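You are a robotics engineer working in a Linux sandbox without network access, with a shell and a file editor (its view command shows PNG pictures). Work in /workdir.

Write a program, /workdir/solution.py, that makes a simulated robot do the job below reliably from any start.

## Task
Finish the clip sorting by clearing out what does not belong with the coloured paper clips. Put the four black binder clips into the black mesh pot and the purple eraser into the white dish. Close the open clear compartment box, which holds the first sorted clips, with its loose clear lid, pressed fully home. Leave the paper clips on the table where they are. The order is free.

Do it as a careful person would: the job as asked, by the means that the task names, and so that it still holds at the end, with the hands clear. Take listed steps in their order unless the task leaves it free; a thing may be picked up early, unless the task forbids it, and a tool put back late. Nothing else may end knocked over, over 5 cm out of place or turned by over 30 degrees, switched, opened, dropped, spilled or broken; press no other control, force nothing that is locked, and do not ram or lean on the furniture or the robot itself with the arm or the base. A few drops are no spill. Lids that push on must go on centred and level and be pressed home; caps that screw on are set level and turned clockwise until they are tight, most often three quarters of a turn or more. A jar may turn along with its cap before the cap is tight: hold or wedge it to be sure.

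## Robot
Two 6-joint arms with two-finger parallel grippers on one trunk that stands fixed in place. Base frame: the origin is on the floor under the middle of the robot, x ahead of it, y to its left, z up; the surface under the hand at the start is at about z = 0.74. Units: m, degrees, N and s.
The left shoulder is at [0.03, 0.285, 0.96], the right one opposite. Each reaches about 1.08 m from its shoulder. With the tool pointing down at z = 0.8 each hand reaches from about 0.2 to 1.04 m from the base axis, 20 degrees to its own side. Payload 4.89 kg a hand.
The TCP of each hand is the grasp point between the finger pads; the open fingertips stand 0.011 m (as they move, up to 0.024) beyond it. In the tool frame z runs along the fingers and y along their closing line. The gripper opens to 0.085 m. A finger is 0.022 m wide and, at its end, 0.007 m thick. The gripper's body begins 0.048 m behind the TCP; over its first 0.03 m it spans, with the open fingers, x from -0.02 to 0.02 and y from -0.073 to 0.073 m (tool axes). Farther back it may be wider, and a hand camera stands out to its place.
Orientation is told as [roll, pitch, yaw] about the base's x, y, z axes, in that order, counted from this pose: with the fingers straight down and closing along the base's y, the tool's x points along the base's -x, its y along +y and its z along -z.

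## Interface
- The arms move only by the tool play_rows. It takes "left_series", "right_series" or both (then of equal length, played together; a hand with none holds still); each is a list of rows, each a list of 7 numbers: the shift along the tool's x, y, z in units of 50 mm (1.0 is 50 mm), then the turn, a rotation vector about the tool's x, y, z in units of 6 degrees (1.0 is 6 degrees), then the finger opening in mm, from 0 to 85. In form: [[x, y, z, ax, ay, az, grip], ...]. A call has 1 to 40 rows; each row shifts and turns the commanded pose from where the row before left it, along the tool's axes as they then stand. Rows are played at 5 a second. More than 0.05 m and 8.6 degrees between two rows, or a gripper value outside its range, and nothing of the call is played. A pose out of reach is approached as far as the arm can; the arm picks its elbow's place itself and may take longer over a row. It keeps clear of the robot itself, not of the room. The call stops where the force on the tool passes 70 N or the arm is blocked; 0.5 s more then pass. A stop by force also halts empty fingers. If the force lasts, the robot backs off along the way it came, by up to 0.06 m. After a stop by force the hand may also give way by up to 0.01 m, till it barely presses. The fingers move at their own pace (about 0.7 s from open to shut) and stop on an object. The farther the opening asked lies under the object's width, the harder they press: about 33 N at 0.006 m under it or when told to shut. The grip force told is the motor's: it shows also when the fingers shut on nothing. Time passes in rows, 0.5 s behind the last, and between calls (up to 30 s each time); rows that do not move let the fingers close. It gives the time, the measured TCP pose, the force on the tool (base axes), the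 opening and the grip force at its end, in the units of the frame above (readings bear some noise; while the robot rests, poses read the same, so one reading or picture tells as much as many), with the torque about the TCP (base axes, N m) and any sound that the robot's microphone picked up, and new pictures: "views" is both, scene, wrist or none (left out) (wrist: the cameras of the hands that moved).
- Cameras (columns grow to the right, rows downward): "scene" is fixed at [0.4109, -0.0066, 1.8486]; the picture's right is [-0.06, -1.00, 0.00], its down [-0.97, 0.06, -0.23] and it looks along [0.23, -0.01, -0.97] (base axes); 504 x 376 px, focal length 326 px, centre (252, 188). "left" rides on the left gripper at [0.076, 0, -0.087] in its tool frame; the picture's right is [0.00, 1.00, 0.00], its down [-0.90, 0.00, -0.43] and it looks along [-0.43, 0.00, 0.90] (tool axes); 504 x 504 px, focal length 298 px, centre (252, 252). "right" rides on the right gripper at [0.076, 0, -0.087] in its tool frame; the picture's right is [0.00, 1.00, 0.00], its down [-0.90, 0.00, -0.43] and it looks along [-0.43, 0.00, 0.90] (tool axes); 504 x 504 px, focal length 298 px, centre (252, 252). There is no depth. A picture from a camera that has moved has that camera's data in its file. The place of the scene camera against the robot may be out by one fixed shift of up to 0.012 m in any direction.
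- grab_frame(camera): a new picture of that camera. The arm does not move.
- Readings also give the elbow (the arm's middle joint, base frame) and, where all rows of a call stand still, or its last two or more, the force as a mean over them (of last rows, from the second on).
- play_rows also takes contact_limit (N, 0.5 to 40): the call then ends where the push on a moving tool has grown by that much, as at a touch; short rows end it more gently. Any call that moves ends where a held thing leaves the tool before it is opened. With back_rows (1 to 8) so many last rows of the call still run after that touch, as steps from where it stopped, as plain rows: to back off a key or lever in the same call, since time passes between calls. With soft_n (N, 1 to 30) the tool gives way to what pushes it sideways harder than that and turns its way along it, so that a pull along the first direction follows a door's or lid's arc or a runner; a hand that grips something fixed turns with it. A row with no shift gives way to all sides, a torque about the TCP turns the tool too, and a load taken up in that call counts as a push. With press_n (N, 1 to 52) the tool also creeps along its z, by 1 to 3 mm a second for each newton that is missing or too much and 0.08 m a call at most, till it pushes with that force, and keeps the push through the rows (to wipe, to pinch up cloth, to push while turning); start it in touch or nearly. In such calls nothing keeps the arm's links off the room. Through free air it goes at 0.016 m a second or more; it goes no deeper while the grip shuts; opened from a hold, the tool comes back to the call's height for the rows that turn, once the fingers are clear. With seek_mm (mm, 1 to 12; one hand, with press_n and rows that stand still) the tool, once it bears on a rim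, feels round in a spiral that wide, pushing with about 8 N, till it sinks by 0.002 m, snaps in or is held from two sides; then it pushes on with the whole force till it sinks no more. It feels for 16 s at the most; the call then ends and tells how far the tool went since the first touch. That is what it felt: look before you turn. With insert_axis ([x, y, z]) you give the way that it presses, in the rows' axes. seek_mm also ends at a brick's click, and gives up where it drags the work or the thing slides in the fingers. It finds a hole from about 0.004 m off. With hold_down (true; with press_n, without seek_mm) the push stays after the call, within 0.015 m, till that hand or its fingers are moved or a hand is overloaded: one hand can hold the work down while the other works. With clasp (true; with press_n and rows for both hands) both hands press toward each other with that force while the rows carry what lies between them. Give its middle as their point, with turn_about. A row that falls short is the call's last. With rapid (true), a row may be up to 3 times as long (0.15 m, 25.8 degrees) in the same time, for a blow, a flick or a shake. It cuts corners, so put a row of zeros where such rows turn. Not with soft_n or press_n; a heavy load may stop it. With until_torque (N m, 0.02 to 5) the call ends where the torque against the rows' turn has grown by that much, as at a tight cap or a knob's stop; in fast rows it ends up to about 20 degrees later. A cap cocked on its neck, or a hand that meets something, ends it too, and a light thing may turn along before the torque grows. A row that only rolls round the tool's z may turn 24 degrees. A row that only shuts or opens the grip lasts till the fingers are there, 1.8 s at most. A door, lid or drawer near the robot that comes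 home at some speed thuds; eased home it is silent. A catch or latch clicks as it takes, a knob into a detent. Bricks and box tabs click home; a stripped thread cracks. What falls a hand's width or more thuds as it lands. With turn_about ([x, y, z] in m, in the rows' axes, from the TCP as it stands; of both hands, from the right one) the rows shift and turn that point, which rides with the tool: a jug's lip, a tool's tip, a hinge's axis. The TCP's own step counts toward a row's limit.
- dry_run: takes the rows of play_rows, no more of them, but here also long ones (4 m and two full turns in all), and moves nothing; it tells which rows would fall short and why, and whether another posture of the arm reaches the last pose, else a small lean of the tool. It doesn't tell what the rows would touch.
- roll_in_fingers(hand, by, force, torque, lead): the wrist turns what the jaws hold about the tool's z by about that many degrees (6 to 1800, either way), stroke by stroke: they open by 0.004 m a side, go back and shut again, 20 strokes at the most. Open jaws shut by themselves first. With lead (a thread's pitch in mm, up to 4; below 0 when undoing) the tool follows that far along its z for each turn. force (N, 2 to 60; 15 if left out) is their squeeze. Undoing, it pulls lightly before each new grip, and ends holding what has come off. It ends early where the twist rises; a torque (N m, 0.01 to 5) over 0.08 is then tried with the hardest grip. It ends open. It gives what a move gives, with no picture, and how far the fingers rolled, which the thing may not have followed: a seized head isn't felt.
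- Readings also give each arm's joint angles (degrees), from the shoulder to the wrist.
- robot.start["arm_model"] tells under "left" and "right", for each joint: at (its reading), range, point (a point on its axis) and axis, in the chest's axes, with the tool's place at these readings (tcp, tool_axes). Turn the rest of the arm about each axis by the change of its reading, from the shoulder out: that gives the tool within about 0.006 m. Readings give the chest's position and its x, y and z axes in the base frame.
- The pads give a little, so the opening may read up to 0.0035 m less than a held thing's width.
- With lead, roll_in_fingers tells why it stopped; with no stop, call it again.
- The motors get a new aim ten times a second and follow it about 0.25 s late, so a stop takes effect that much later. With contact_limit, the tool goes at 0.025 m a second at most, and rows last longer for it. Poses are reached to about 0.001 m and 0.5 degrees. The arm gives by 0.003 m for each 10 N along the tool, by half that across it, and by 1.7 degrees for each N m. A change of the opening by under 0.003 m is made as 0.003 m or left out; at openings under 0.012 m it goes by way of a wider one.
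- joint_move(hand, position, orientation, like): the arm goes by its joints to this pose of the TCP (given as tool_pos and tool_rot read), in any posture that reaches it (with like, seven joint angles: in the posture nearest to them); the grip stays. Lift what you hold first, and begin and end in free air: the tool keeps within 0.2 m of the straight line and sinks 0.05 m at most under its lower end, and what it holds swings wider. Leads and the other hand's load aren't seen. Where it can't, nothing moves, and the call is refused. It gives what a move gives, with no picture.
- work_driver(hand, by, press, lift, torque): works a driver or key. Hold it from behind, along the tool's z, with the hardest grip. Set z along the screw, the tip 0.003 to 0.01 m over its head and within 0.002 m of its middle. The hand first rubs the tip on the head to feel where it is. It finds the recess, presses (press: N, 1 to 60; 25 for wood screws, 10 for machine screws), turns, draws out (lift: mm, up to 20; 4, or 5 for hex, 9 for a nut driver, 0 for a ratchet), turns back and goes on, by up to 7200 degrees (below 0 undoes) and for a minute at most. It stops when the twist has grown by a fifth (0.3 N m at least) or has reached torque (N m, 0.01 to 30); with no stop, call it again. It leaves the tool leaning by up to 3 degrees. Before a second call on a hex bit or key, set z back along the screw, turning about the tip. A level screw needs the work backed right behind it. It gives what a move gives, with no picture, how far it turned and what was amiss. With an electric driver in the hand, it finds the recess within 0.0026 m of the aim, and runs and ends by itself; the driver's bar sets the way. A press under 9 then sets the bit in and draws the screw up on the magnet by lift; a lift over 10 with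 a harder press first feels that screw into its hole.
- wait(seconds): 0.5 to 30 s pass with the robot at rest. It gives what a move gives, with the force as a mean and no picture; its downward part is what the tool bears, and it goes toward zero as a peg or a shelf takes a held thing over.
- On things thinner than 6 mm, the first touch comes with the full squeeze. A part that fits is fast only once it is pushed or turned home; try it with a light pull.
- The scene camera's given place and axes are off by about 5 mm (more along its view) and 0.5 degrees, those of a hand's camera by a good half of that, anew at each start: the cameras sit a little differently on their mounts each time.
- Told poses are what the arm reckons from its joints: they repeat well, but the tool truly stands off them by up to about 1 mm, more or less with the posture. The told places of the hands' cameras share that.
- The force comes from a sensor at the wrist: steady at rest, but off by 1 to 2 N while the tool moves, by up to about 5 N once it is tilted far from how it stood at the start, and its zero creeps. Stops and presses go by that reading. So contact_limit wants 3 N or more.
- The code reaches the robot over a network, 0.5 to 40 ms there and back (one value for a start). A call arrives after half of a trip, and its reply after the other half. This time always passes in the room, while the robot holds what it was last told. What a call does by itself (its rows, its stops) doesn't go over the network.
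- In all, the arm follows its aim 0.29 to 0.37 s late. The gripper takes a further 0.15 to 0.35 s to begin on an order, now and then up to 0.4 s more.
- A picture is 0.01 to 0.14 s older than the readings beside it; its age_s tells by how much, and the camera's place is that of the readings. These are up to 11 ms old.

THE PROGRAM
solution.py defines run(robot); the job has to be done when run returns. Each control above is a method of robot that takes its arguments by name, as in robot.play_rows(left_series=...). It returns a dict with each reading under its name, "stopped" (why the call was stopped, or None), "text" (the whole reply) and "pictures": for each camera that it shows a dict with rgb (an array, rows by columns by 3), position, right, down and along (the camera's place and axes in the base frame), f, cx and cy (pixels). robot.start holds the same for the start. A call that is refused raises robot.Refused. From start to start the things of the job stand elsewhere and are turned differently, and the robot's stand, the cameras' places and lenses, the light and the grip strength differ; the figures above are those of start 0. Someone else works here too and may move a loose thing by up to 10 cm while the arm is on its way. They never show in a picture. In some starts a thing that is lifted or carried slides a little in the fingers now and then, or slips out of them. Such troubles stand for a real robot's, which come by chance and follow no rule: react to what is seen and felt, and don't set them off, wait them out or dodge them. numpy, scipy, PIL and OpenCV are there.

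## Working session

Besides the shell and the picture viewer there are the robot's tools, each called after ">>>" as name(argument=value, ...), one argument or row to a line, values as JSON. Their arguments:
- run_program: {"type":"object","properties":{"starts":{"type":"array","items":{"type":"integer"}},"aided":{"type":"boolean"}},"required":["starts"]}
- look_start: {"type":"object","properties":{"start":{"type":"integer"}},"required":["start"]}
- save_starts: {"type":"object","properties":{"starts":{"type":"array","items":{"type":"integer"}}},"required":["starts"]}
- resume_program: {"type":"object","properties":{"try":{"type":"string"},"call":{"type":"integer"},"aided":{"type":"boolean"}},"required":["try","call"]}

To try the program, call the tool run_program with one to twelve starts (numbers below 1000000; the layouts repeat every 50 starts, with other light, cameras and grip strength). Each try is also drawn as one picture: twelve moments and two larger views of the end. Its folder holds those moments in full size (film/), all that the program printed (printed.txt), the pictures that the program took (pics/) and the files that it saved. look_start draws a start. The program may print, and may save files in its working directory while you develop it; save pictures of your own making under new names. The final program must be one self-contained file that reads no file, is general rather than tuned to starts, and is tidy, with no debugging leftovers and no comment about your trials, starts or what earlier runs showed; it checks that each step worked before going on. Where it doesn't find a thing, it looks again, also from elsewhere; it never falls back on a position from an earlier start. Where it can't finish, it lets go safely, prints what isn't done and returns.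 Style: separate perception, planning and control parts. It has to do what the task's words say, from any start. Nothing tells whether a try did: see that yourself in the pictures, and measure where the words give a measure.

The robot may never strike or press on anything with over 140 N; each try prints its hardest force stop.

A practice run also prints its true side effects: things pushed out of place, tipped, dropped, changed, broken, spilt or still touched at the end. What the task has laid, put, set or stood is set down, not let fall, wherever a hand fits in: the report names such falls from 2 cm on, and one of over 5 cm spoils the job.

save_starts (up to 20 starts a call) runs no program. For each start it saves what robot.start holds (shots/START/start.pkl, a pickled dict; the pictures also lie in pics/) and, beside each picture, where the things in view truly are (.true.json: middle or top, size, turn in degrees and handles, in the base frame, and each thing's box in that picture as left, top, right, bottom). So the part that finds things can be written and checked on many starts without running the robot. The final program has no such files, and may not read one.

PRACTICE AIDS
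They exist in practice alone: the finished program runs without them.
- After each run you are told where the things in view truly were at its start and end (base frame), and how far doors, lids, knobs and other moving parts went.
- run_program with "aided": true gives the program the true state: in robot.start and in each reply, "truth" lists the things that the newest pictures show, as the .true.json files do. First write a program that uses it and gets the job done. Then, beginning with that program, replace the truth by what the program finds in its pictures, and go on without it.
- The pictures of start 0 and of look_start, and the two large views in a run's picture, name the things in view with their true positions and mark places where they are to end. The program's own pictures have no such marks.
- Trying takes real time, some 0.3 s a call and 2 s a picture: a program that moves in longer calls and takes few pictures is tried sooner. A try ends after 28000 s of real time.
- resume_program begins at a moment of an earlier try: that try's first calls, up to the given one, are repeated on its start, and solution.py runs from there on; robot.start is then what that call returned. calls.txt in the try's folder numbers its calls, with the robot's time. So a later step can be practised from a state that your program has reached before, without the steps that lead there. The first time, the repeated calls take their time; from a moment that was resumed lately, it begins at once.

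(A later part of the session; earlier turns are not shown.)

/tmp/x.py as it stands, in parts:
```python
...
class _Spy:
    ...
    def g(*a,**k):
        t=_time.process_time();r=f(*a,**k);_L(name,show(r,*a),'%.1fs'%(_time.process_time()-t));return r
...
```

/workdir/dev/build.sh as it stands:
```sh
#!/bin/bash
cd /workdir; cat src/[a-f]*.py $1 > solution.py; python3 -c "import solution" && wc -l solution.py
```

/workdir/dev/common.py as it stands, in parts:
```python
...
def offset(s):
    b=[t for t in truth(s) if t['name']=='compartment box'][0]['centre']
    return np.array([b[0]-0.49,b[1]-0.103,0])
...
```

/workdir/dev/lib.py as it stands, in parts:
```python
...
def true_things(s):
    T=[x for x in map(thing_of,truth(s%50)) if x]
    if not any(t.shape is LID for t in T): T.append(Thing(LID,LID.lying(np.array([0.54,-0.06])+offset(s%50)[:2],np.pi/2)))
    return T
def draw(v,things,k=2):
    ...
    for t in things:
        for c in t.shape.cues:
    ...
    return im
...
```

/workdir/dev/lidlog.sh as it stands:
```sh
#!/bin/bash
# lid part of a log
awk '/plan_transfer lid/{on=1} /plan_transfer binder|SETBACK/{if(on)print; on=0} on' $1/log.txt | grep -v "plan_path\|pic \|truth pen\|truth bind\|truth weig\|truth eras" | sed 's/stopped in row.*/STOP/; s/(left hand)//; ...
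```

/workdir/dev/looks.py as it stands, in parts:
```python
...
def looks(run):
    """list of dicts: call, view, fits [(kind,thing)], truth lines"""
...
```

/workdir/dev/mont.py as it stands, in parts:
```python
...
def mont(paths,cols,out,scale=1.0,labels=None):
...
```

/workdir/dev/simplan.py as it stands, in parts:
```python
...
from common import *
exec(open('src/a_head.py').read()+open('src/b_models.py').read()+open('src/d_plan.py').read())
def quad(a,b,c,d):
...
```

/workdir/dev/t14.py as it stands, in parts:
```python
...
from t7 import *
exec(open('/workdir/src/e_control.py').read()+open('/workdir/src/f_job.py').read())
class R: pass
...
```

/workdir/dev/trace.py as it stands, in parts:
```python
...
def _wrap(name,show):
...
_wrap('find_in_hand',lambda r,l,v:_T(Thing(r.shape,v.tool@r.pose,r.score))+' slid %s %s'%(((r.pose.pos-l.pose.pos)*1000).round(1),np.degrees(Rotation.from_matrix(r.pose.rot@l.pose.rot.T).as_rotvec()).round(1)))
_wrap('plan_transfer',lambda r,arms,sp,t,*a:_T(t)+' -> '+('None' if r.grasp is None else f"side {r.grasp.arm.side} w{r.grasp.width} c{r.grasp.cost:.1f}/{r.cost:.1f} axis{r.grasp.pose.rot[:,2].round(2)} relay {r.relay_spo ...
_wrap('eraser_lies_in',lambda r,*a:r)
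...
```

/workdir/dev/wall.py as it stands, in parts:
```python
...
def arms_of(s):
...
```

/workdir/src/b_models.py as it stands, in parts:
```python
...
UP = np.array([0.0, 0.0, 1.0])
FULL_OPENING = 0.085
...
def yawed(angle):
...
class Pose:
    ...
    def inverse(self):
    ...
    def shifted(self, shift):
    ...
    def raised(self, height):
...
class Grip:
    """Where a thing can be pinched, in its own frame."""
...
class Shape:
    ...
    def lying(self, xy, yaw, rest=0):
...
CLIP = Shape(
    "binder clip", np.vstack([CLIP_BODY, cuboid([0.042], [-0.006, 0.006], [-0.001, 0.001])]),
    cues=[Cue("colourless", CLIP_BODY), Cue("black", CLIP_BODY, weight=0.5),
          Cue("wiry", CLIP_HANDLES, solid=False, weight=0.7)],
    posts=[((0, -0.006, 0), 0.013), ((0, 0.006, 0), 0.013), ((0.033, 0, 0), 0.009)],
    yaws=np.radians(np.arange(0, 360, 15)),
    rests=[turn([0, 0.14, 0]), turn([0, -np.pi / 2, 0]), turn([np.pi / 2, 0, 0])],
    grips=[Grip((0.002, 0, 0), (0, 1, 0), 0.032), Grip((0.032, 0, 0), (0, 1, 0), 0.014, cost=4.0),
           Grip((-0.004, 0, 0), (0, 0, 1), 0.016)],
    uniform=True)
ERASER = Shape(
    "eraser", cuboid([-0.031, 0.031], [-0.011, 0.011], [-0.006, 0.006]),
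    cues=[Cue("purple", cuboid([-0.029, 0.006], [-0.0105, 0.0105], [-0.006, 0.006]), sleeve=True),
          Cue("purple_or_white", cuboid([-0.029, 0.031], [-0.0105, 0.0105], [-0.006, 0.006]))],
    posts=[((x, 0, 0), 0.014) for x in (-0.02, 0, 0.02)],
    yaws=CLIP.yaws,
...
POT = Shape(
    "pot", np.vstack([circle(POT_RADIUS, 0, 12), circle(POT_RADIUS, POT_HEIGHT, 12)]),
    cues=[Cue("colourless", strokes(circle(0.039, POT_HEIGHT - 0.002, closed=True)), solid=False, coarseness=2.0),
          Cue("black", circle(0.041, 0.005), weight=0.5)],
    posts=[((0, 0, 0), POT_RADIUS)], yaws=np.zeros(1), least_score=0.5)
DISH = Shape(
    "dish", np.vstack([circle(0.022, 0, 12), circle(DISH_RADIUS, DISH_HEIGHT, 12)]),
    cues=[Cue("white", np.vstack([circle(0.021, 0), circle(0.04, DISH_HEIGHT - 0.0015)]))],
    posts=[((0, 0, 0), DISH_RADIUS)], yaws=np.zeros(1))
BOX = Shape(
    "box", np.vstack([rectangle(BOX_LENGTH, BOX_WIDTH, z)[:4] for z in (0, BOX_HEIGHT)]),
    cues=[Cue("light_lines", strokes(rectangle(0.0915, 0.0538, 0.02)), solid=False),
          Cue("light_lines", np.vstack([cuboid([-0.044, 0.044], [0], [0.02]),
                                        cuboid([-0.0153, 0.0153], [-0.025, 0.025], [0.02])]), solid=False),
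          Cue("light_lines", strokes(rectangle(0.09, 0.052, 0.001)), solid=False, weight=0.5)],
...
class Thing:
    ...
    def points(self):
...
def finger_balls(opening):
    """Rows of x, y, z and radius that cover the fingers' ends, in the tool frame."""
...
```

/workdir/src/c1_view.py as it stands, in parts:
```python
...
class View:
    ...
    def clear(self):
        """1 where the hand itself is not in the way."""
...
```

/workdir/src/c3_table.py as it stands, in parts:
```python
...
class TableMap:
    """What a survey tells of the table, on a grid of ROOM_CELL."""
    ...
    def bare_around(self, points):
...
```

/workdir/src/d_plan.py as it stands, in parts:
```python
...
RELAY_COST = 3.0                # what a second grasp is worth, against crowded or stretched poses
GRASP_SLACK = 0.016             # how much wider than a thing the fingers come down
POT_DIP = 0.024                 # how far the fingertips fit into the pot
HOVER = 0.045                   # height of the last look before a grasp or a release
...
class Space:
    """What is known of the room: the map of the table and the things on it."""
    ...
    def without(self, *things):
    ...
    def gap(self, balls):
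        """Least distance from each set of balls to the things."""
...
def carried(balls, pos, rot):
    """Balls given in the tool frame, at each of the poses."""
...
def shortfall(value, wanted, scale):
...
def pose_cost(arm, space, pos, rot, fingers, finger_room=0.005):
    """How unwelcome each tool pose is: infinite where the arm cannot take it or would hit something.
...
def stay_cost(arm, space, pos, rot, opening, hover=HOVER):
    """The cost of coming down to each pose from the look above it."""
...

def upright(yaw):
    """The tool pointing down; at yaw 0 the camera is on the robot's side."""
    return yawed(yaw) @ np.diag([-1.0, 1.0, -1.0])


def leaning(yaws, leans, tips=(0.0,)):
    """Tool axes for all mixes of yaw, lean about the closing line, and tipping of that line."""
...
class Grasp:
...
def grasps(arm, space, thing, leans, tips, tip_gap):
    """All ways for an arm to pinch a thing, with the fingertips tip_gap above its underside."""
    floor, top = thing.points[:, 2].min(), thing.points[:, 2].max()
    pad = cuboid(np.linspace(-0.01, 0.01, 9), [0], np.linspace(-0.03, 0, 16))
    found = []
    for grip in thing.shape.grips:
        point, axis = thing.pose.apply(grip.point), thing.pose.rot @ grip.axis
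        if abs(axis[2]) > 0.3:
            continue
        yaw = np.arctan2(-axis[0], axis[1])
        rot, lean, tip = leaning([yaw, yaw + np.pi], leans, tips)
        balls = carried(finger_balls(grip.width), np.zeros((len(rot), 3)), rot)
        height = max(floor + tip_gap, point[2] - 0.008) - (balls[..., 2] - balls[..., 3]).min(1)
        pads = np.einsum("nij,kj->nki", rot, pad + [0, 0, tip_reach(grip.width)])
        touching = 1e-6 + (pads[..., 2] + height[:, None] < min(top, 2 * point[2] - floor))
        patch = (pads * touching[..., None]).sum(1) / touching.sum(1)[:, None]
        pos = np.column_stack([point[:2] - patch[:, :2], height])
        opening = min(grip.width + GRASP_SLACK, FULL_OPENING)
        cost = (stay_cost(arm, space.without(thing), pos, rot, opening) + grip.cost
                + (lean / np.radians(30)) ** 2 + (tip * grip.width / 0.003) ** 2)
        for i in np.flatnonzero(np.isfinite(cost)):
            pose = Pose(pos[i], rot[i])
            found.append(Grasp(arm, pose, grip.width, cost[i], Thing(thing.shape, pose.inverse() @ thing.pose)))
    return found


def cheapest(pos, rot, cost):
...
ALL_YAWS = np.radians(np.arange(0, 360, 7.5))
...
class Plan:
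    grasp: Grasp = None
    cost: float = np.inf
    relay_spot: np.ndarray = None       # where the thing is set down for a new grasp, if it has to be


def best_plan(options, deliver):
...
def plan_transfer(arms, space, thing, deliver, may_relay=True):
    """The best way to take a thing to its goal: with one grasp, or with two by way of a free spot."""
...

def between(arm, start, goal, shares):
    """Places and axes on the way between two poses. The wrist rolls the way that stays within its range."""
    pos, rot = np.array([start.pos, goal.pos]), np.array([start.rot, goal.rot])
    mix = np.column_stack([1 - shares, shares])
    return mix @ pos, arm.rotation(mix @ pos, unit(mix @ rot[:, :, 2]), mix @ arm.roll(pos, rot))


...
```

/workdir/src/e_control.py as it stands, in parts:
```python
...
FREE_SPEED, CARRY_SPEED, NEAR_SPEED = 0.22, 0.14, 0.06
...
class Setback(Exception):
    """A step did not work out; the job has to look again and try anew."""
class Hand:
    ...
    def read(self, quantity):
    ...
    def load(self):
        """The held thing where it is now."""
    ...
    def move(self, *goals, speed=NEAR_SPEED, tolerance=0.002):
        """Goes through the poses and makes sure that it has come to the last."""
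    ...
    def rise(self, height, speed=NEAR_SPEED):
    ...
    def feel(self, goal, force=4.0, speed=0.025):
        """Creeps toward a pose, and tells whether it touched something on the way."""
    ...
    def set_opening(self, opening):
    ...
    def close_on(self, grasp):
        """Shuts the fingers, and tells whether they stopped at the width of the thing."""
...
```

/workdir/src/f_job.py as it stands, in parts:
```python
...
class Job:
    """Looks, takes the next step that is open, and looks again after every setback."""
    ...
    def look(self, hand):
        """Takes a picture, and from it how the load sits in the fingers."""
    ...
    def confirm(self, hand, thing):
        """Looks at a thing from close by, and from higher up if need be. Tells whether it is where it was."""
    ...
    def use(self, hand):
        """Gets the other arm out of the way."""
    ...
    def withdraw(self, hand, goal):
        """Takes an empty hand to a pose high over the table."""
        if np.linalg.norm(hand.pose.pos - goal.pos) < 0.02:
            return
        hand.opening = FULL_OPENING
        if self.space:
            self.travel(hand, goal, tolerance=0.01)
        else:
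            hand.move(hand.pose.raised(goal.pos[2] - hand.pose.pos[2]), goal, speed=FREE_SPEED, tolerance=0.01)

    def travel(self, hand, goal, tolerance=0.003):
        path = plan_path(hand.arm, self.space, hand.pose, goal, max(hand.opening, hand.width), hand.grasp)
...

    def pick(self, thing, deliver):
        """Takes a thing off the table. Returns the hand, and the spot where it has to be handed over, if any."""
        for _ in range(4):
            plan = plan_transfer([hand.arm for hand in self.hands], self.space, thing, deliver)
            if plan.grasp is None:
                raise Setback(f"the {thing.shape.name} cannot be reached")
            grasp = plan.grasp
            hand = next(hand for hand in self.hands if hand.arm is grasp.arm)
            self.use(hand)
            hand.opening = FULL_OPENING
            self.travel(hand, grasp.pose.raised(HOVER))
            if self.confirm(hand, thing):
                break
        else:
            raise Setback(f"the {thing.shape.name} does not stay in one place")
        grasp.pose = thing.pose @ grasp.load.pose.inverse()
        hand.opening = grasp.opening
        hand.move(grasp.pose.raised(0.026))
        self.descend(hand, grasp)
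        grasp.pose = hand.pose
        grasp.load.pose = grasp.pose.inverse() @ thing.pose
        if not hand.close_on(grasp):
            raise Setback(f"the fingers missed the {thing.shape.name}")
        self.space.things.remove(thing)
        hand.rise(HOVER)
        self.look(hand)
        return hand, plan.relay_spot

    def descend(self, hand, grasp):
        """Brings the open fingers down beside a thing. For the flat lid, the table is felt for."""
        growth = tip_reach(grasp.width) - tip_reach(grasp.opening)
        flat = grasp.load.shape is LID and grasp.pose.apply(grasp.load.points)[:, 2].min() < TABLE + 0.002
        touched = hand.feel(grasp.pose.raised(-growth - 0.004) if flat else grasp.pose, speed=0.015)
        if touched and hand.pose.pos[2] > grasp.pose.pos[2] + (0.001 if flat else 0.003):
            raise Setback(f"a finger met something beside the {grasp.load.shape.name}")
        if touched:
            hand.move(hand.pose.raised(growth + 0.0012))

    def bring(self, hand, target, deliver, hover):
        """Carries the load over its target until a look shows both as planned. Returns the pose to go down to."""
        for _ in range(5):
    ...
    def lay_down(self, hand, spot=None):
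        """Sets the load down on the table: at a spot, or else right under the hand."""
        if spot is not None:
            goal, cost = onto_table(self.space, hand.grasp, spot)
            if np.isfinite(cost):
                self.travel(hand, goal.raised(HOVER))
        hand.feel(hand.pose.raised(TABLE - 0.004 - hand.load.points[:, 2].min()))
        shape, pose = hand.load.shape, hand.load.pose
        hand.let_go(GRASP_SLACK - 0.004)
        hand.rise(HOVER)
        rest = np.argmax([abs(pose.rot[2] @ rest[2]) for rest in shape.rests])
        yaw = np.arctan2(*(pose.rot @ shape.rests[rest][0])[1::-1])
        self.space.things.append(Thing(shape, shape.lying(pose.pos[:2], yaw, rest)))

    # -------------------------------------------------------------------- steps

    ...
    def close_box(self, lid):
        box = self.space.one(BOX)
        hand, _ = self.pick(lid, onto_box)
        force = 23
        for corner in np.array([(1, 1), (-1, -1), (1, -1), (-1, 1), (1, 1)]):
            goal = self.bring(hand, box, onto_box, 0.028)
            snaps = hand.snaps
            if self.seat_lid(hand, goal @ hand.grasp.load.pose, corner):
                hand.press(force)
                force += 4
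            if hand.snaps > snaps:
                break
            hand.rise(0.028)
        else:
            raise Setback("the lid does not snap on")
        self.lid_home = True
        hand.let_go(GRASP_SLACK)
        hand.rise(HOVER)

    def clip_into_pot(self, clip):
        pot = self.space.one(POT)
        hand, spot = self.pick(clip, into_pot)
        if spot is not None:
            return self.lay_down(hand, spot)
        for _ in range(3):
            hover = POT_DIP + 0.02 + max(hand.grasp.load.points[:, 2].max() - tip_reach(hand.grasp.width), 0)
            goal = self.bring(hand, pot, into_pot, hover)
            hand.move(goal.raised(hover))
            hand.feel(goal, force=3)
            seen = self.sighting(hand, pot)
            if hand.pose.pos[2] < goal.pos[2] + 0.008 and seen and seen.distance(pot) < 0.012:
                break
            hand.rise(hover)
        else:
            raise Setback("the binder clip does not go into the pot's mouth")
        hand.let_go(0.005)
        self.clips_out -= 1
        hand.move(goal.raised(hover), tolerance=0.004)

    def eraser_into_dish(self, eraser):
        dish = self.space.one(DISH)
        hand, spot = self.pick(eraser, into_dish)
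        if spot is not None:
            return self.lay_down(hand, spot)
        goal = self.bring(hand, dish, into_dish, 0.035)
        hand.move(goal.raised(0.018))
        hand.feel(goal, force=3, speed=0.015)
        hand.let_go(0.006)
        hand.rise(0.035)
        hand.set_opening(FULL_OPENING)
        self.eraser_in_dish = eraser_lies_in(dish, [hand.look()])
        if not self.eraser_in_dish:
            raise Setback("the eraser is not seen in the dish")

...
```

View /workdir/view/g.png

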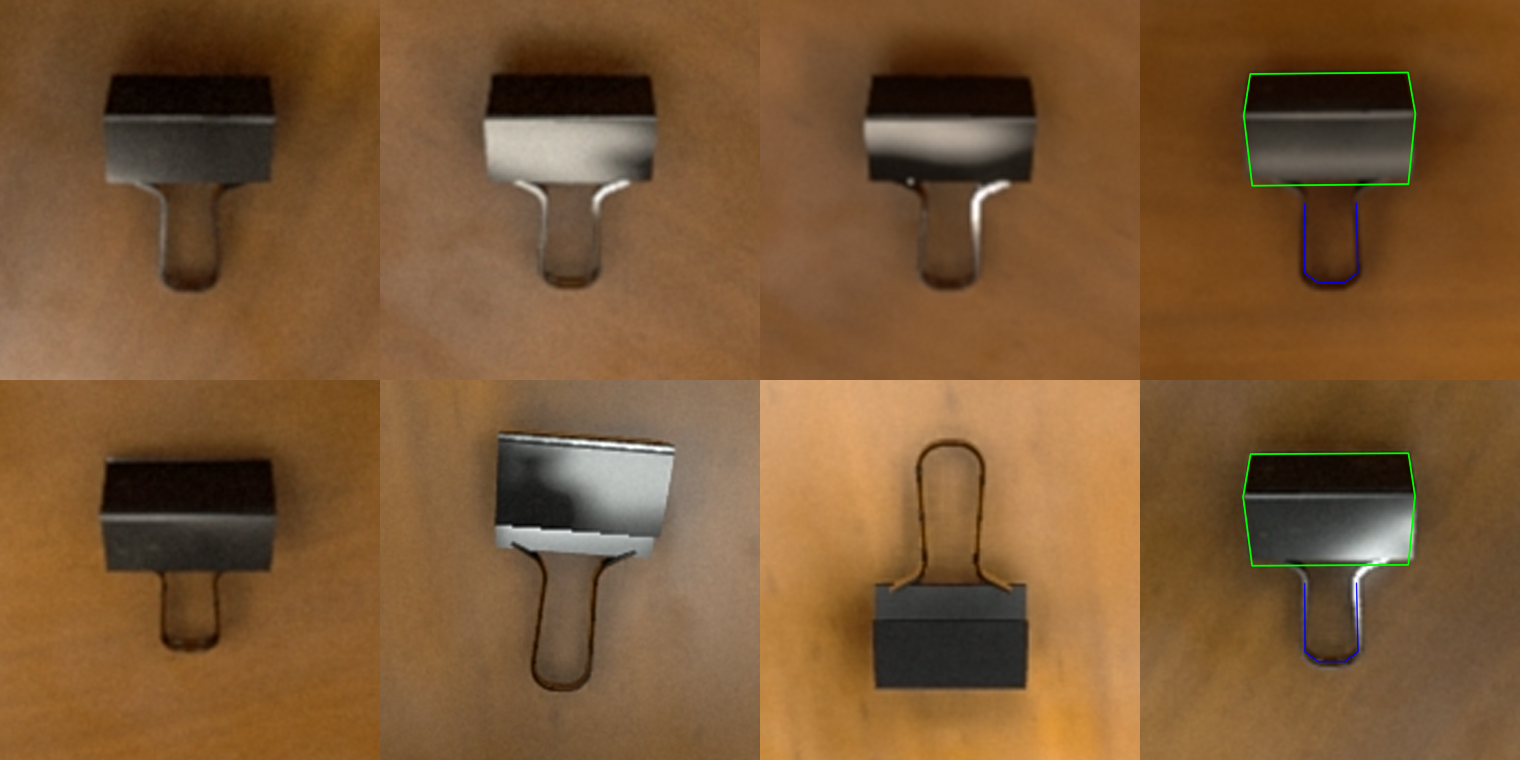

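```bash
cd /workdir; python3 - <<'E'
p='src/d_plan.py';s=open(p).read()
s=s.replace('''GRASP_SLACK = 0.016 ''','''SLIDE_COST, SLIDE = 4.0, 0.07    # the same for drawing a thing out of a tight place first, and how far it is drawn
GRASP_SLACK = 0.016 ''')
s=s.replace('''    relay_spot: np.ndarray = None       # where the thing is set down for a new grasp, if it has to be
''','''    relay_spot: np.ndarray = None       # where the thing is set down for a new grasp, if it has to be
    slide: np.ndarray = None            # the shift by which it is drawn under the shut fingers, if it has to be
''')
s=s.replace('''def between(arm, start, goal, shares):''','''def plan_slide(arms, space, thing):
    """The best way to draw a thing onto bare table, with the tips of the shut fingers on top of it."""
    space = space.without(thing)
    shifts = SLIDE * yawed(ALL_YAWS)[:, :, 0]
    outline = np.column_stack([thing.points, np.zeros(len(thing.points))])
    gaps = [space.gap(outline + share * np.pad(shifts, ((0, 0), (0, 1)))[:, None]) for share in (0, 0.2, 0.5, 1)]
    crowding = (shortfall(np.min(gaps, axis=0), np.minimum(gaps[0], 0.01), 0.001) + shortfall(gaps[-1], 0.06, 0.03)
                + shortfall(space.table.bare_around(thing.pose.pos + shifts), 0.04, 0.02))
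    shift = shifts[crowding.argmin()]
    rot, lean, tip = leaning(ALL_YAWS[::2], np.radians(np.arange(-45, 46, 9)), np.radians([-20, 0, 20]))
    tips = carried(finger_balls(0.0), np.zeros((len(rot), 3)), rot)
    lowest = tips[..., 2:3] < tips[..., 2:3].min(1, keepdims=True) + 0.001
    touch = (tips[..., :3] * lowest).sum(1) / lowest.sum(1) - 0.004 * UP
    pos = np.array([*thing.xy, thing.points[:, 2].max()]) - touch
    best = Plan()
    for arm in arms:
        pose, cost = cheapest(pos, rot, np.maximum(*(stay_cost(arm, space, pos + way, rot, 0.0) for way in (0, shift)))
                              + (lean ** 2 + 2 * tip ** 2) / np.radians(40) ** 2 + crowding.min())
        if cost < best.cost:
            best = Plan(Grasp(arm, pose, 0.0, cost, Thing(thing.shape, pose.inverse() @ thing.pose)), cost, slide=shift)
    return best


def plan_pick(arms, space, thing, deliver):
    """What to do first with a thing: take it as it lies, or draw it clear."""
    plan = plan_transfer(arms, space, thing, deliver)
    slide = plan_slide(arms, space, thing) if plan.cost > SLIDE_COST else Plan()
    if slide.cost + SLIDE_COST >= plan.cost:
        return plan
    drawn = Thing(thing.shape, thing.pose.shifted(slide.slide))
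    slide.cost += SLIDE_COST + plan_transfer(arms, space.without(thing), drawn, deliver).cost
    return slide if slide.cost < plan.cost else plan


def between(arm, start, goal, shares):''')
open(p,'w').write(s)

p='src/f_job.py';s=open(p).read()
a=s.index('    def pick(self');b=s.index('    def descend(self')
s=s[:a]+'''    def pick(self, thing, deliver):
        """Takes a thing up the way its goal needs, after moving it to a better place if need be. Returns the hand."""
        for _ in range(7):
            plan = plan_pick([hand.arm for hand in self.hands], self.space, thing, deliver)
            if plan.grasp is None:
                raise Setback(f"the {thing.shape.name} cannot be reached")
            grasp = plan.grasp
            hand = next(hand for hand in self.hands if hand.arm is grasp.arm)
            self.use(hand)
            hand.opening = FULL_OPENING if plan.slide is None else 0.0
            self.travel(hand, grasp.pose.raised(HOVER))
            if not self.confirm(hand, thing):
                continue
            grasp.pose = thing.pose @ grasp.load.pose.inverse()
            if plan.slide is not None:
                self.draw_clear(hand, thing, plan)
                continue
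            self.take(hand, thing, grasp)
            if plan.relay_spot is None:
                return hand
            thing = self.lay_down(hand, plan.relay_spot)
        raise Setback(f"the {thing.shape.name} does not stay where it can be taken")

    def draw_clear(self, hand, thing, plan):
        hand.move(plan.grasp.pose.raised(0.015))
        if not hand.feel(plan.grasp.pose.raised(-0.008), force=3, speed=0.01):
            raise Setback(f"the fingertips did not come down on the {thing.shape.name}")
        hand.move(hand.pose.raised(-0.0015), tolerance=0.004)
        start = hand.pose
        hand.feel(hand.aim.shifted(plan.slide), force=15)
        thing.pose = thing.pose.shifted((hand.pose.pos - start.pos) * [1, 1, 0])
        hand.rise(HOVER)

    def take(self, hand, thing, grasp):
        hand.opening = grasp.opening
        hand.move(grasp.pose.raised(0.026))
        self.descend(hand, grasp)
        grasp.pose = hand.pose
        grasp.load.pose = grasp.pose.inverse() @ thing.pose
        if not hand.close_on(grasp):
            raise Setback(f"the fingers missed the {thing.shape.name}")
        self.space.things.remove(thing)
        hand.rise(HOVER)
        self.look(hand)

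'''+s[b:]
s=s.replace('''        self.space.things.append(Thing(shape, shape.lying(pose.pos[:2], yaw, rest)))
''','''        self.space.things.append(Thing(shape, shape.lying(pose.pos[:2], yaw, rest)))
        return self.space.things[-1]
''').replace('''or else right under the hand."""''','''or else right under the hand. Returns it as it lies."""''')
s=s.replace("hand, _ = self.pick(lid, onto_box)","hand = self.pick(lid, onto_box)")
s=s.replace('''        hand, spot = self.pick(clip, into_pot)
        if spot is not None:
            return self.lay_down(hand, spot)
''','''        hand = self.pick(clip, into_pot)
''').replace('''        hand, spot = self.pick(eraser, into_dish)
        if spot is not None:
            return self.lay_down(hand, spot)
''','''        hand = self.pick(eraser, into_dish)
''')
open(p,'w').write(s)
p='dev/trace.py';s=open(p).read()
s=s.replace("_wrap('plan_transfer',","_wrap('plan_pick',").replace('relay {r.relay_spot}"','relay {r.relay_spot} slide {r.slide}"')
open(p,'w').write(s)
E
sed -i 's/plan_transfer/plan_pick/g' dev/lidlog.sh
cat > dev/t26.py <<'E'
from wall import *
arms=arms_of(58);room,bare=pickle.load(open('runs/011_start58/map2.pkl','rb'));tm=TableMap(np.float32(room),np.float32(bare))
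T=[t for t in true_things(58) if t.shape in(POT,DISH,BOX)];pot=[t for t in T if t.shape is POT][0]
rng=np.random.default_rng(0)
for k in range(24):
    sh,dl=(CLIP,into_pot) if k<18 else (ERASER,into_dish)
    a=rng.uniform(-1.7,1.9);y=rng.uniform(0,6.28);g=rng.choice([0,0,0.01,0.02])
    for d in np.arange(0.04,0.12,0.001):
        t=Thing(sh,sh.lying(pot.xy+d*np.array([np.cos(a),np.sin(a)]),y))
        P=t.points;P=(P[:,None]*np.linspace(0,1,9)[:,None,None,None]+P[None]*(1-np.linspace(0,1,9)[:,None,None,None])).reshape(-1,3)
        if np.linalg.norm(P[:,:2]-pot.xy,axis=1).min()>0.04+g:break
    sp=Space(tm,T+[t]);t0=time.time();p=plan_pick(arms,sp,t,dl);q=plan_transfer(arms,sp,t,dl)
    print(sh.name,round(np.degrees(a)),'rel yaw',round(np.degrees(y-a))%360,g,'direct %.1f'%q.cost,q.grasp and q.grasp.width,'-> %.1f'%p.cost,p.grasp and (p.grasp.arm.side,p.grasp.pose.rot[:,2].round(2).tolist()),None if p.slide is None else p.slide.round(3),'%.1fs'%(time.time()-t0))
E
python3 dev/t26.py
```

```text
binder clip 34 rel yaw 63 0.0 direct 4.8 0.014 -> 4.8 (np.float64(1.0), [0.05, -0.42, -0.91]) None 0.3s
binder clip -94 rel yaw 27 0.0 direct 4.1 0.014 -> 4.1 (np.float64(-1.0), [-0.07, 0.16, -0.98]) None 0.2s
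binder clip 91 rel yaw 127 0.02 direct 1.1 0.032 -> 1.1 (np.float64(1.0), [-0.39, -0.31, -0.87]) None 0.1s
binder clip 15 rel yaw 322 0.01 direct 1.0 0.032 -> 1.0 (np.float64(-1.0), [-0.39, 0.17, -0.91]) None 0.1s
binder clip 71 rel yaw 290 0.0 direct 5.2 0.014 -> 5.1 (np.float64(1.0), [-0.15, -0.57, -0.81]) [0.061 0.035 0.   ] 0.3s
binder clip -90 rel yaw 353 0.02 direct 0.3 0.032 -> 0.3 (np.float64(-1.0), [0.03, 0.26, -0.97]) None 0.0s
binder clip -61 rel yaw 12 0.0 direct 0.8 0.032 -> 0.8 (np.float64(-1.0), [-0.27, 0.32, -0.91]) None 0.1s
binder clip -36 rel yaw 188 0.01 direct 0.0 0.032 -> 0.0 (np.float64(-1.0), [-0.08, 0.04, -1.0]) None 0.0s
binder clip -92 rel yaw 136 0.0 direct 6.1 0.032 -> 4.3 (np.float64(-1.0), [0.0, 0.31, -0.95]) [-0.018 -0.068  0.   ] 0.2s
binder clip 36 rel yaw 185 0.01 direct 0.0 0.032 -> 0.0 (np.float64(-1.0), [-0.07, -0.06, -1.0]) None 0.1s
binder clip -18 rel yaw 17 0.02 direct 0.5 0.032 -> 0.5 (np.float64(-1.0), [-0.34, 0.01, -0.94]) None 0.0s
binder clip 44 rel yaw 190 0.02 direct 0.0 0.032 -> 0.0 (np.float64(-1.0), [0.0, 0.0, -1.0]) None 0.1s
binder clip 45 rel yaw 95 0.02 direct 6.7 0.014 -> 4.2 (np.float64(1.0), [-0.22, -0.22, -0.95]) [0.056 0.043 0.   ] 0.3s
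binder clip 51 rel yaw 138 0.0 direct 4.0 0.032 -> 4.0 (np.float64(-1.0), [-0.49, -0.08, -0.87]) None 0.2s
binder clip -33 rel yaw 208 0.01 direct 0.4 0.032 -> 0.4 (np.float64(-1.0), [-0.34, 0.03, -0.94]) None 0.0s
binder clip 95 rel yaw 33 0.02 direct 0.3 0.032 -> 0.3 (np.float64(-1.0), [0.16, -0.2, -0.97]) None 0.1s
binder clip 20 rel yaw 95 0.01 direct 7.9 0.014 -> 4.4 (np.float64(-1.0), [-0.3, -0.08, -0.95]) [0.043 0.056 0.   ] 0.3s
binder clip -28 rel yaw 169 0.01 direct 0.0 0.032 -> 0.0 (np.float64(-1.0), [-0.07, 0.05, -1.0]) None 0.0s
eraser 86 rel yaw 356 0.01 direct 0.9 0.022 -> 0.9 (np.float64(-1.0), [-0.05, -0.34, -0.94]) None 0.4s
eraser -80 rel yaw 20 0.01 direct 0.9 0.022 -> 0.9 (np.float64(-1.0), [-0.17, 0.3, -0.94]) None 0.3s
eraser 65 rel yaw 21 0.02 direct 0.9 0.022 -> 0.9 (np.float64(-1.0), [-0.02, -0.34, -0.94]) None 0.5s
eraser -85 rel yaw 206 0.02 direct 0.9 0.022 -> 0.9 (np.float64(-1.0), [-0.18, 0.29, -0.94]) None 0.3s
eraser -66 rel yaw 228 0.02 direct 1.6 0.022 -> 1.6 (np.float64(-1.0), [-0.25, 0.08, -0.97]) None 0.2s
eraser -50 rel yaw 69 0.02 direct 1.8 0.062 -> 1.8 (np.float64(-1.0), [-0.08, 0.25, -0.97]) None 0.2s
```

```bash
cd /workdir; python3 - <<'E'
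p='src/b_models.py';s=open(p).read()
s=s.replace('''    grips=[Grip((0.002, 0, 0), (0, 1, 0), 0.032), Grip((0.032, 0, 0), (0, 1, 0), 0.014, cost=4.0),
           Grip((-0.004, 0, 0), (0, 0, 1), 0.016)],''','''    grips=[Grip((0.002, 0, 0), (0, 1, 0), 0.032), Grip((-0.004, 0, 0), (0, 0, 1), 0.016)],''')
open(p,'w').write(s)
E
cat > dev/x_resume.py <<'E'

_init=Job.__init__
def _init2(s,r):
    _init(s,r);s.lid_home=True;s.clips_out=1;s.lookalikes=[]
Job.__init__=_init2
E
cat dev/trace.py dev/x_resume.py > /tmp/x.py; dev/build.sh /tmp/x.py; sed -n '158,163p' runs/011_start58/calls.txt | cut -c1-150
```

```text
1602 solution.py
158 379.5 s play_rows
159 381.4 s play_rows
160 382.4 s play_rows
161 388.3 s play_rows
162 388.3 s grab_frame
163 390.2 s play_rows
```

>>> resume_program(
  try="011_start58",
  call=160,
  aided=true,
)

```text
start 58: the program ran to its end; ended at 401 s after 19 calls; force stops 0; side effects: none; picture: runs/015_start58/film.png
truly, at the start (base frame, m): compartment box middle [0.49, 0.103, 0.75], turned -90.0 degrees; binder clip middle [0.85, -0.122, 0.748], turned 92.0 degrees; pen pot middle [0.55, -0.31, 0.789], turned 148.0 degrees; binder clip middle [0.751, -0.039, 0.748], turned 28.0 degrees; binder clip middle [0.792, 0.221, 0.748], turned 93.0 degrees; binder clip middle [0.644, -0.011, 0.748], turned 175.0 degrees; eraser middle [0.899, 0.25, 0.746], turned -102.0 degrees; weighing dish middle [1.05, -0.299, 0.752], turned -52.0 degrees; power key middle [0.718, -0.245, 0.757], slid to -0.0 (shut 0.0, open 0.002); tare key middle [0.718, -0.325, 0.757], slid to -0.0 (shut 0.0, open 0.002); counting scale middle [0.76, -0.285, 0.751], turned -90.0 degrees; paper clip middle [0.503, 0.13, 0.743], turned -90.0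 degrees; paper clip middle [0.477, 0.131, 0.743], turned -90.0 degrees; paper clip middle [0.503, 0.069, 0.743], turned -90.0 degrees; paper clip middle [0.477, 0.069, 0.743], turned -90.0 degrees; box lid middle [0.54, -0.06, 0.743], turned -90.0 degrees
truly, at the end (base frame, m): compartment box middle [0.491, 0.102, 0.75], turned -90.0 degrees; binder clip middle [0.543, -0.307, 0.76], turned -127.0 degrees; pen pot middle [0.55, -0.311, 0.789], turned 149.0 degrees; binder clip middle [0.546, -0.317, 0.758], turned 34.0 degrees; binder clip middle [0.55, -0.256, 0.749], turned 100.0 degrees; binder clip middle [0.548, -0.31, 0.752], turned 144.0 degrees; eraser middle [0.899, 0.25, 0.746], turned -102.0 degrees; weighing dish middle [1.05, -0.299, 0.752], turned -52.0 degrees; power key middle [0.718, -0.245, 0.757], slid to -0.0 (shut 0.0, open 0.002); tare key middle [0.718, -0.325, 0.757], slid to -0.0 (shut 0.0, open 0.002); counting scale middle [0.76, -0.285, 0.751], turned -90.0 degrees
truly, parts that move: power key slides from 0 (shut) to 2 (open) mm: -0 at the start, -0 to -0 on the way, -0 at the end; tare key slides from 0 (shut) to 2 (open) mm: -0 at the start, -0 to -0 on the way, -0 at the end; blue-edged board turns from 4 (shut) to -50 (open) degrees: 0 at the start, 0 to 0 on the way, 0 at the end
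Looking again, since the left arm fell short of its pose.
Looking again, since the left arm fell short of its pose.
Looking again, since the left arm fell short of its pose.
Looking again, since the left arm fell short of its pose.
Looking again, since the left arm fell short of its pose.
Looking again, since the left arm fell short of its pose.
Looking again, since the left arm fell short of its pose.
Looking again, since the left arm fell short of its pose.
Looking again, since the left arm fell short of its pose.
Looking again, since the left arm fell short of its pose.
Looking again, since the left arm fell short of its pose.
Looking again, since the left arm fell short of its pose.
Looking again, since the left arm fell short of its pose.
Looking again, since the left arm fell short of its pose.
Looking again, since the left arm fell short of its pose.
Looking again, since the left arm fell short of its pose.
Looking again, since the left arm fell short of its pose.
Looking again, since the left arm fell short of its pose.
Not done: binder clips not known to be in the pot: 1; the eraser is not in the dish.
```

```bash
cd /workdir; cut -c1-200 runs/015_start58/log.txt | head -30
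```

```text
  #1 t384.1 l rows33  [0.6384, -0.2244, 1.026] [0.2, 0.1, 30.5] w0.0851 F[0.6, 0.8, -0.3] M[-0.12, 0.09, -0.01]  
SETBACK the left arm fell short of its pose
  #2 t385.3 l rows29  [0.6375, -0.2223, 1.0356] [-0.2, 0.2, 30.5] w0.0851 F[-0.1, 0.6, -0.5] M[-0.09, -0.03, -0.02]  
SETBACK the left arm fell short of its pose
  #3 t386.4 l rows29  [0.6356, -0.2208, 1.0453] [-0.5, 0.1, 30.5] w0.0851 F[-0.1, 0.9, -0.2] M[-0.14, -0.03, -0.03]  
SETBACK the left arm fell short of its pose
  #4 t387.3 l rows28  [0.6348, -0.2196, 1.0508] [-0.7, 0.1, 30.5] w0.0851 F[0.2, 1.0, -0.2] M[-0.14, 0.02, -0.02]  
SETBACK the left arm fell short of its pose
  #5 t388.2 l rows28  [0.6341, -0.2183, 1.0568] [-0.9, 0.0, 30.5] w0.0851 F[-0.2, 1.4, -0.3] M[-0.19, -0.02, -0.02]  
SETBACK the left arm fell short of its pose
  #6 t389.1 l rows28  [0.6329, -0.2179, 1.0618] [-1.2, 0.0, 30.5] w0.0851 F[0.3, 0.8, -0.4] M[-0.12, 0.03, -0.02]  
SETBACK the left arm fell short of its pose
  #7 t390.0 l rows28  [0.6323, -0.2169, 1.067] [-1.4, -0.1, 30.5] w0.0851 F[0.2, 1.1, -0.5] M[-0.18, 0.02, -0.02]  
SETBACK the left arm fell short of its pose
  #8 t390.9 l rows28  [0.6317, -0.2158, 1.0722] [-1.6, -0.2, 30.5] w0.0851 F[0.4, 1.0, -0.4] M[-0.14, 0.04, -0.01]  
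SETBACK the left arm fell short of its pose
  #9 t391.8 l rows28  [0.6303, -0.2153, 1.0769] [-1.8, -0.2, 30.5] w0.0851 F[0.1, 0.4, -0.2] M[-0.06, 0.0, -0.03]  
SETBACK the left arm fell short of its pose
  #10 t392.7 l rows27  [0.6295, -0.2144, 1.0839] [-2.3, -0.2, 30.5] w0.0851 F[0.9, 0.9, -0.3] M[-0.14, 0.12, -0.03]  
SETBACK the left arm fell short of its pose
  #11 t393.6 l rows27  [0.6286, -0.2131, 1.0897] [-2.4, -0.7, 30.5] w0.0851 F[0.7, 0.6, -0.6] M[-0.09, 0.09, -0.01]  
SETBACK the left arm fell short of its pose
  #12 t394.5 l rows27  [0.6272, -0.2123, 1.0961] [-2.8, -0.5, 30.5] w0.0851 F[0.6, 1.0, -0.5] M[-0.16, 0.09, -0.02]  
SETBACK the left arm fell short of its pose
  #13 t395.4 l rows26  [0.6264, -0.2108, 1.1022] [-3.0, -0.6, 30.5] w0.0851 F[0.3, 0.9, -0.9] M[-0.13, 0.04, -0.02]  
SETBACK the left arm fell short of its pose
  #14 t396.3 l rows26  [0.6259, -0.21, 1.1055] [-3.2, -0.6, 30.5] w0.0851 F[0.5, 1.0, -1.0] M[-0.16, 0.07, -0.03]  
SETBACK the left arm fell short of its pose
  #15 t397.2 l rows25  [0.6236, -0.2086, 1.1137] [-3.6, -0.6, 30.5] w0.0851 F[0.0, 1.2, -0.3] M[-0.17, -0.02, -0.02]  
SETBACK the left arm fell short of its pose
```

```bash
cd /workdir; python3 - <<'E'
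p='src/f_job.py';s=open(p).read()
s=s.replace('''        if self.space:
            self.travel(hand, goal, tolerance=0.01)
        else:
            hand.move(hand.pose.raised(goal.pos[2] - hand.pose.pos[2]), goal, speed=FREE_SPEED, tolerance=0.01)
''','''        if self.space:
            self.travel(hand, goal, tolerance=0.01)
        else:
            hand.move(hand.pose.raised(goal.pos[2] - hand.pose.pos[2]), speed=FREE_SPEED, tolerance=np.inf)
            hand.move(goal, speed=FREE_SPEED, tolerance=0.01)
''')
open(p,'w').write(s)
E
cat dev/trace.py dev/x_resume.py > /tmp/x.py; dev/build.sh /tmp/x.py; cd dev; python3 -c "
from common import *
for k in ('left','right'):
    P=np.array([[*start(s)[k+'_tool_pos'],*start(s)[k+'_tool_rot']] for s in range(30)]);print(P.min(0),P.max(0))
print(np.array([offset(s) for s in range(30)]).round(2)[:,:2].T)"
```

```text
1603 solution.py
[ 0.4942  0.1409  1.054   0.     -0.1    -0.1   ] [0.6582 0.3828 1.1557 0.     0.1    0.1   ]
[ 0.4716 -0.4033  1.0573 -0.2    -0.1    -0.1   ] [ 0.6748 -0.1433  1.1566  0.1     0.1     0.1   ]
[[ 0.    0.    0.05  0.    0.05  0.   -0.15 -0.05  0.    0.05  0.    0.
  -0.15  0.   -0.05  0.   -0.05 -0.1  -0.05  0.05  0.    0.    0.    0.
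   0.    0.    0.    0.   -0.05  0.  ]
 [ 0.    0.    0.05  0.    0.   -0.05 -0.05  0.    0.    0.05  0.    0.
  -0.05  0.    0.05  0.   -0.05  0.    0.    0.   -0.05  0.   -0.05  0.05
   0.05  0.   -0.05 -0.05  0.    0.  ]]
```

>>> resume_program(
  try="011_start58",
  call=160,
  aided=true,
)

```text
start 58: the program ran to its end; ended at 1414 s after 399 calls; force stops 0; side effects: none; picture: runs/016_start58/film.png
truly, at the start (base frame, m): compartment box middle [0.49, 0.103, 0.75], turned -90.0 degrees; binder clip middle [0.85, -0.122, 0.748], turned 92.0 degrees; pen pot middle [0.55, -0.31, 0.789], turned 148.0 degrees; binder clip middle [0.751, -0.039, 0.748], turned 28.0 degrees; binder clip middle [0.792, 0.221, 0.748], turned 93.0 degrees; binder clip middle [0.644, -0.011, 0.748], turned 175.0 degrees; eraser middle [0.899, 0.25, 0.746], turned -102.0 degrees; weighing dish middle [1.05, -0.299, 0.752], turned -52.0 degrees; power key middle [0.718, -0.245, 0.757], slid to -0.0 (shut 0.0, open 0.002); tare key middle [0.718, -0.325, 0.757], slid to -0.0 (shut 0.0, open 0.002); counting scale middle [0.76, -0.285, 0.751], turned -90.0 degrees; paper clip middle [0.503, 0.13, 0.743], turned -90.0 degrees; paper clip middle [0.477, 0.131, 0.743], turned -90.0 degrees; paper clip middle [0.503, 0.069, 0.743], turned -90.0 degrees; paper clip middle [0.477, 0.069, 0.743], turned -90.0 degrees; box lid middle [0.54, -0.06, 0.743], turned -90.0 degrees
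truly, at the end (base frame, m): compartment box middle [0.491, 0.102, 0.75], turned -90.0 degrees; binder clip middle [0.543, -0.307, 0.76], turned -127.0 degrees; pen pot middle [0.55, -0.311, 0.789], turned 149.0 degrees; binder clip middle [0.546, -0.317, 0.758], turned 34.0 degrees; binder clip middle [0.55, -0.256, 0.749], turned 100.0 degrees; binder clip middle [0.548, -0.31, 0.752], turned 144.0 degrees; eraser middle [1.052, -0.3, 0.761], turned 164.0 degrees; weighing dish middle [1.051, -0.3, 0.752], turned -51.0 degrees
truly, parts that move: power key slides from 0 (shut) to 2 (open) mm: -0 at the start, -0 to -0 on the way, -0 at the end; tare key slides from 0 (shut) to 2 (open) mm: -0 at the start, -0 to -0 on the way, -0 at the end; blue-edged board turns from 4 (shut) to -50 (open) degrees: 0 at the start, 0 to 0 on the way, 0 at the end; wide cable flap turns from 0 (shut) to 100 (open) degrees: -0 at the start, -0 to -0 on the way, -0 at the end
Looking again, since the binder clip is not where it was.
Looking again, since the binder clip is not where it was.
Looking again, since the binder clip is not where it was.
Looking again, since the binder clip is not where it was.
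Looking again, since the binder clip is not where it was.
Looking again, since the binder clip is not where it was.
Not done: binder clips not known to be in the pot: 1.
```

```bash
cd /workdir; grep -n -m1 -B16 "SETBACK" runs/016_start58/log.txt | cut -c1-200; grep -B1 "^find_again None" runs/016_start58/log.txt | head -5 | cut -c1-100; python3 - <<'E'
import sys;sys.path.insert(0,'dev')
from looks import *
L=[l for l in looks('runs/016_start58') if l['fits']][:2]
t=Thing(CLIP,CLIP.lying((0.565,-0.2553),np.radians(-170)))
ims=[]
for l in L:
    v=l['get']();ims+=[draw(v,[t],1),cv2.resize(u8(np.dstack([v.clear*v.colourless]*3)),(504,504))]
mont(ims,4,'view/g.png',0.75)
E
```

```text
54-  #37 t478.9 r rows11  [0.3407, -0.4203, 1.1993] [0.2, 0.0, 0.1] w0.0851 F[-0.2, 0.8, 0.5] M[-0.12, 0.0, -0.03]  
55-plan_path [[0.34, 0.42, 1.08], [0.57, -0.25, 1.08], [0.57, -0.25, 0.83]] 0.1s
56-  #38 t487.5 l rows39  [0.5671, -0.2487, 0.8249] [0.0, 36.1, 74.7] w0.0 F[-0.2, 3.1, -0.1] M[-0.38, -0.03, 0.09]  
57-  #39 pic left
58-      truth binder clip [0.543, -0.307, 0.76] -127.0 159
59-      truth pen pot [0.55, -0.311, 0.789] 149.0 0
60-      truth binder clip [0.546, -0.317, 0.758] 34.0 10
61-      truth binder clip [0.55, -0.256, 0.749] 100.0 1
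62-      truth binder clip [0.548, -0.31, 0.752] 144.0 0
63-search binder clip [] 1.5s
64-find_again None 1.6s
65-plan_path [[0.48, -0.2, 1.08], [0.48, -0.2, 1.08], [0.57, -0.25, 0.97]] 0.1s
66-  #40 t493.2 l rows16  [0.5677, -0.2487, 0.9737] [-0.1, 36.2, 74.5] w0.0 F[0.4, 3.2, -0.7] M[-0.45, 0.05, 0.03]  
67-  #41 pic left
68-search binder clip [] 1.2s
69-find_again None 1.3s
70:SETBACK the binder clip is not where it was
search binder clip [] 1.5s
find_again None 1.6s
--
search binder clip [] 1.2s
find_again None 1.3s
```

View /workdir/view/g.png

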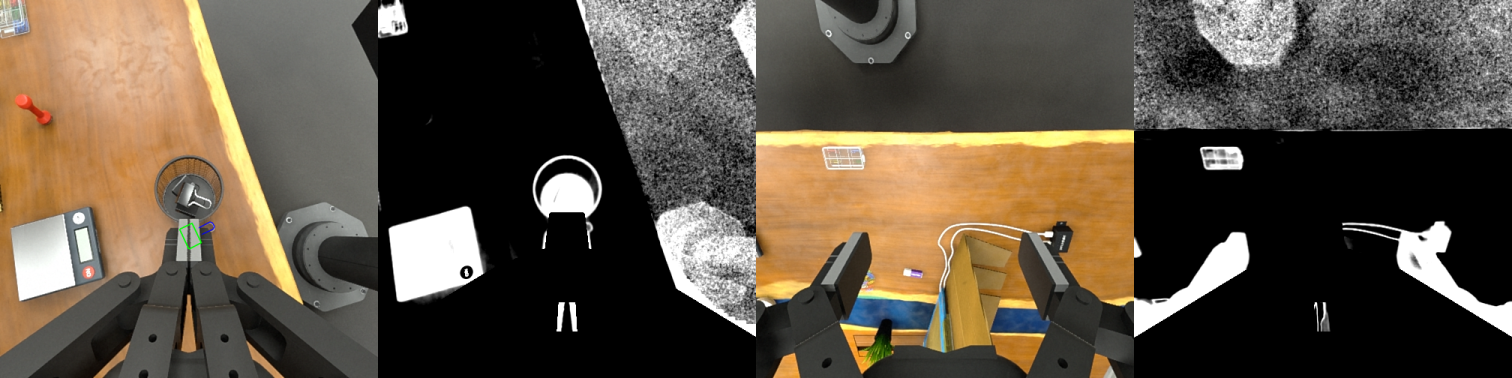

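```bash
cd /workdir; python3 - <<'E'
p='src/d_plan.py';s=open(p).read()
s=s.replace('''def upright(yaw):''','''def reach_cost(arm, space, pos, rot, opening):
    """The same for an empty hand, which looks with its fingers wide open."""
    look = pose_cost(arm, space, pos + HOVER * UP, rot, finger_balls(FULL_OPENING))
    return np.maximum(stay_cost(arm, space, pos, rot, opening), look)


def upright(yaw):''')
s=s.replace("cost = (stay_cost(arm, space.without(thing), pos, rot, opening) + grip.cost","cost = (reach_cost(arm, space.without(thing), pos, rot, opening) + grip.cost")
s=s.replace('''        pose, cost = cheapest(pos, rot, np.maximum(*(stay_cost(arm, space, pos + way, rot, 0.0) for way in (0, shift)))
                              + (lean ** 2 + 2 * tip ** 2) / np.radians(40) ** 2 + crowding.min())
''','''        cost = np.maximum(reach_cost(arm, space, pos, rot, 0.0), stay_cost(arm, space, pos + shift, rot, 0.0))
        pose, cost = cheapest(pos, rot, cost + (lean ** 2 + 2 * tip ** 2) / np.radians(40) ** 2 + crowding.min())
''')
open(p,'w').write(s)
p='src/f_job.py';s=open(p).read()
s=s.replace("hand.opening = FULL_OPENING if plan.slide is None else 0.0","hand.opening = FULL_OPENING")
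s=s.replace('''        hand.move(plan.grasp.pose.raised(0.015))
''','''        hand.set_opening(0.0)
        hand.move(plan.grasp.pose.raised(0.015))
''')
open(p,'w').write(s)
E
cat dev/trace.py dev/x_resume.py > /tmp/x.py; sed -i 's/s.lookalikes=\[\]/s.lookalikes=[];s.setbacks[ERASER]=9;s.setbacks[CLIP]=4/' /tmp/x.py;  echo "MOST_SEARCHES=1" >> /tmp/x.py; dev/build.sh /tmp/x.py; python3 dev/t26.py | cut -c1-120 | grep -v "None 0"
```

```text
1611 solution.py
binder clip 34 rel yaw 63 0.0 direct inf None -> 5.1 (np.float64(-1.0), [-0.51, -0.29, -0.81]) [0.061 0.035 0.   ] 0.2s
binder clip 71 rel yaw 290 0.0 direct inf None -> 5.1 (np.float64(1.0), [-0.15, -0.57, -0.81]) [0.061 0.035 0.   ] 0.2s
binder clip -92 rel yaw 136 0.0 direct 6.1 0.032 -> 4.3 (np.float64(-1.0), [0.0, 0.31, -0.95]) [-0.018 -0.068  0.   ] 0.
binder clip 45 rel yaw 95 0.02 direct inf None -> 4.2 (np.float64(1.0), [-0.22, -0.22, -0.95]) [0.056 0.043 0.   ] 0.2s
binder clip 20 rel yaw 95 0.01 direct inf None -> 4.4 (np.float64(-1.0), [-0.3, -0.08, -0.95]) [0.043 0.056 0.   ] 0.2s
```

>>> resume_program(
  try="011_start58",
  call=160,
)

```text
start 58: the program ran to its end; ended at 633 s after 97 calls; force stops 0; side effects: none; picture: runs/017_start58/film.png
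truly, at the start (base frame, m): compartment box middle [0.49, 0.103, 0.75], turned -90.0 degrees; binder clip middle [0.85, -0.122, 0.748], turned 92.0 degrees; pen pot middle [0.55, -0.31, 0.789], turned 148.0 degrees; binder clip middle [0.751, -0.039, 0.748], turned 28.0 degrees; binder clip middle [0.792, 0.221, 0.748], turned 93.0 degrees; binder clip middle [0.644, -0.011, 0.748], turned 175.0 degrees; eraser middle [0.899, 0.25, 0.746], turned -102.0 degrees; weighing dish middle [1.05, -0.299, 0.752], turned -52.0 degrees; power key middle [0.718, -0.245, 0.757], slid to -0.0 (shut 0.0, open 0.002); tare key middle [0.718, -0.325, 0.757], slid to -0.0 (shut 0.0, open 0.002); counting scale middle [0.76, -0.285, 0.751], turned -90.0 degrees; paper clip middle [0.503, 0.13, 0.743], turned -90.0 degrees; paper clip middle [0.477, 0.131, 0.743], turned -90.0 degrees; paper clip middle [0.503, 0.069, 0.743], turned -90.0 degrees; paper clip middle [0.477, 0.069, 0.743], turned -90.0 degrees; box lid middle [0.54, -0.06, 0.743], turned -90.0 degrees
truly, at the end (base frame, m): compartment box middle [0.491, 0.102, 0.75], turned -90.0 degrees; binder clip middle [0.545, -0.307, 0.758], turned -128.0 degrees; pen pot middle [0.551, -0.312, 0.789], turned 148.0 degrees; binder clip middle [0.548, -0.318, 0.756], turned 32.0 degrees; binder clip middle [0.538, -0.307, 0.769], turned 137.0 degrees; binder clip middle [0.553, -0.307, 0.752], turned 145.0 degrees; eraser middle [0.899, 0.25, 0.746], turned -102.0 degrees; weighing dish middle [1.05, -0.299, 0.752], turned -52.0 degrees
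truly, parts that move: power key slides from 0 (shut) to 2 (open) mm: -0 at the start, -0 to -0 on the way, -0 at the end; tare key slides from 0 (shut) to 2 (open) mm: -0 at the start, -0 to -0 on the way, -0 at the end; blue-edged board turns from 4 (shut) to -50 (open) degrees: 0 at the start, 0 to 0 on the way, 0 at the end
Not done: the eraser is not in the dish.
```

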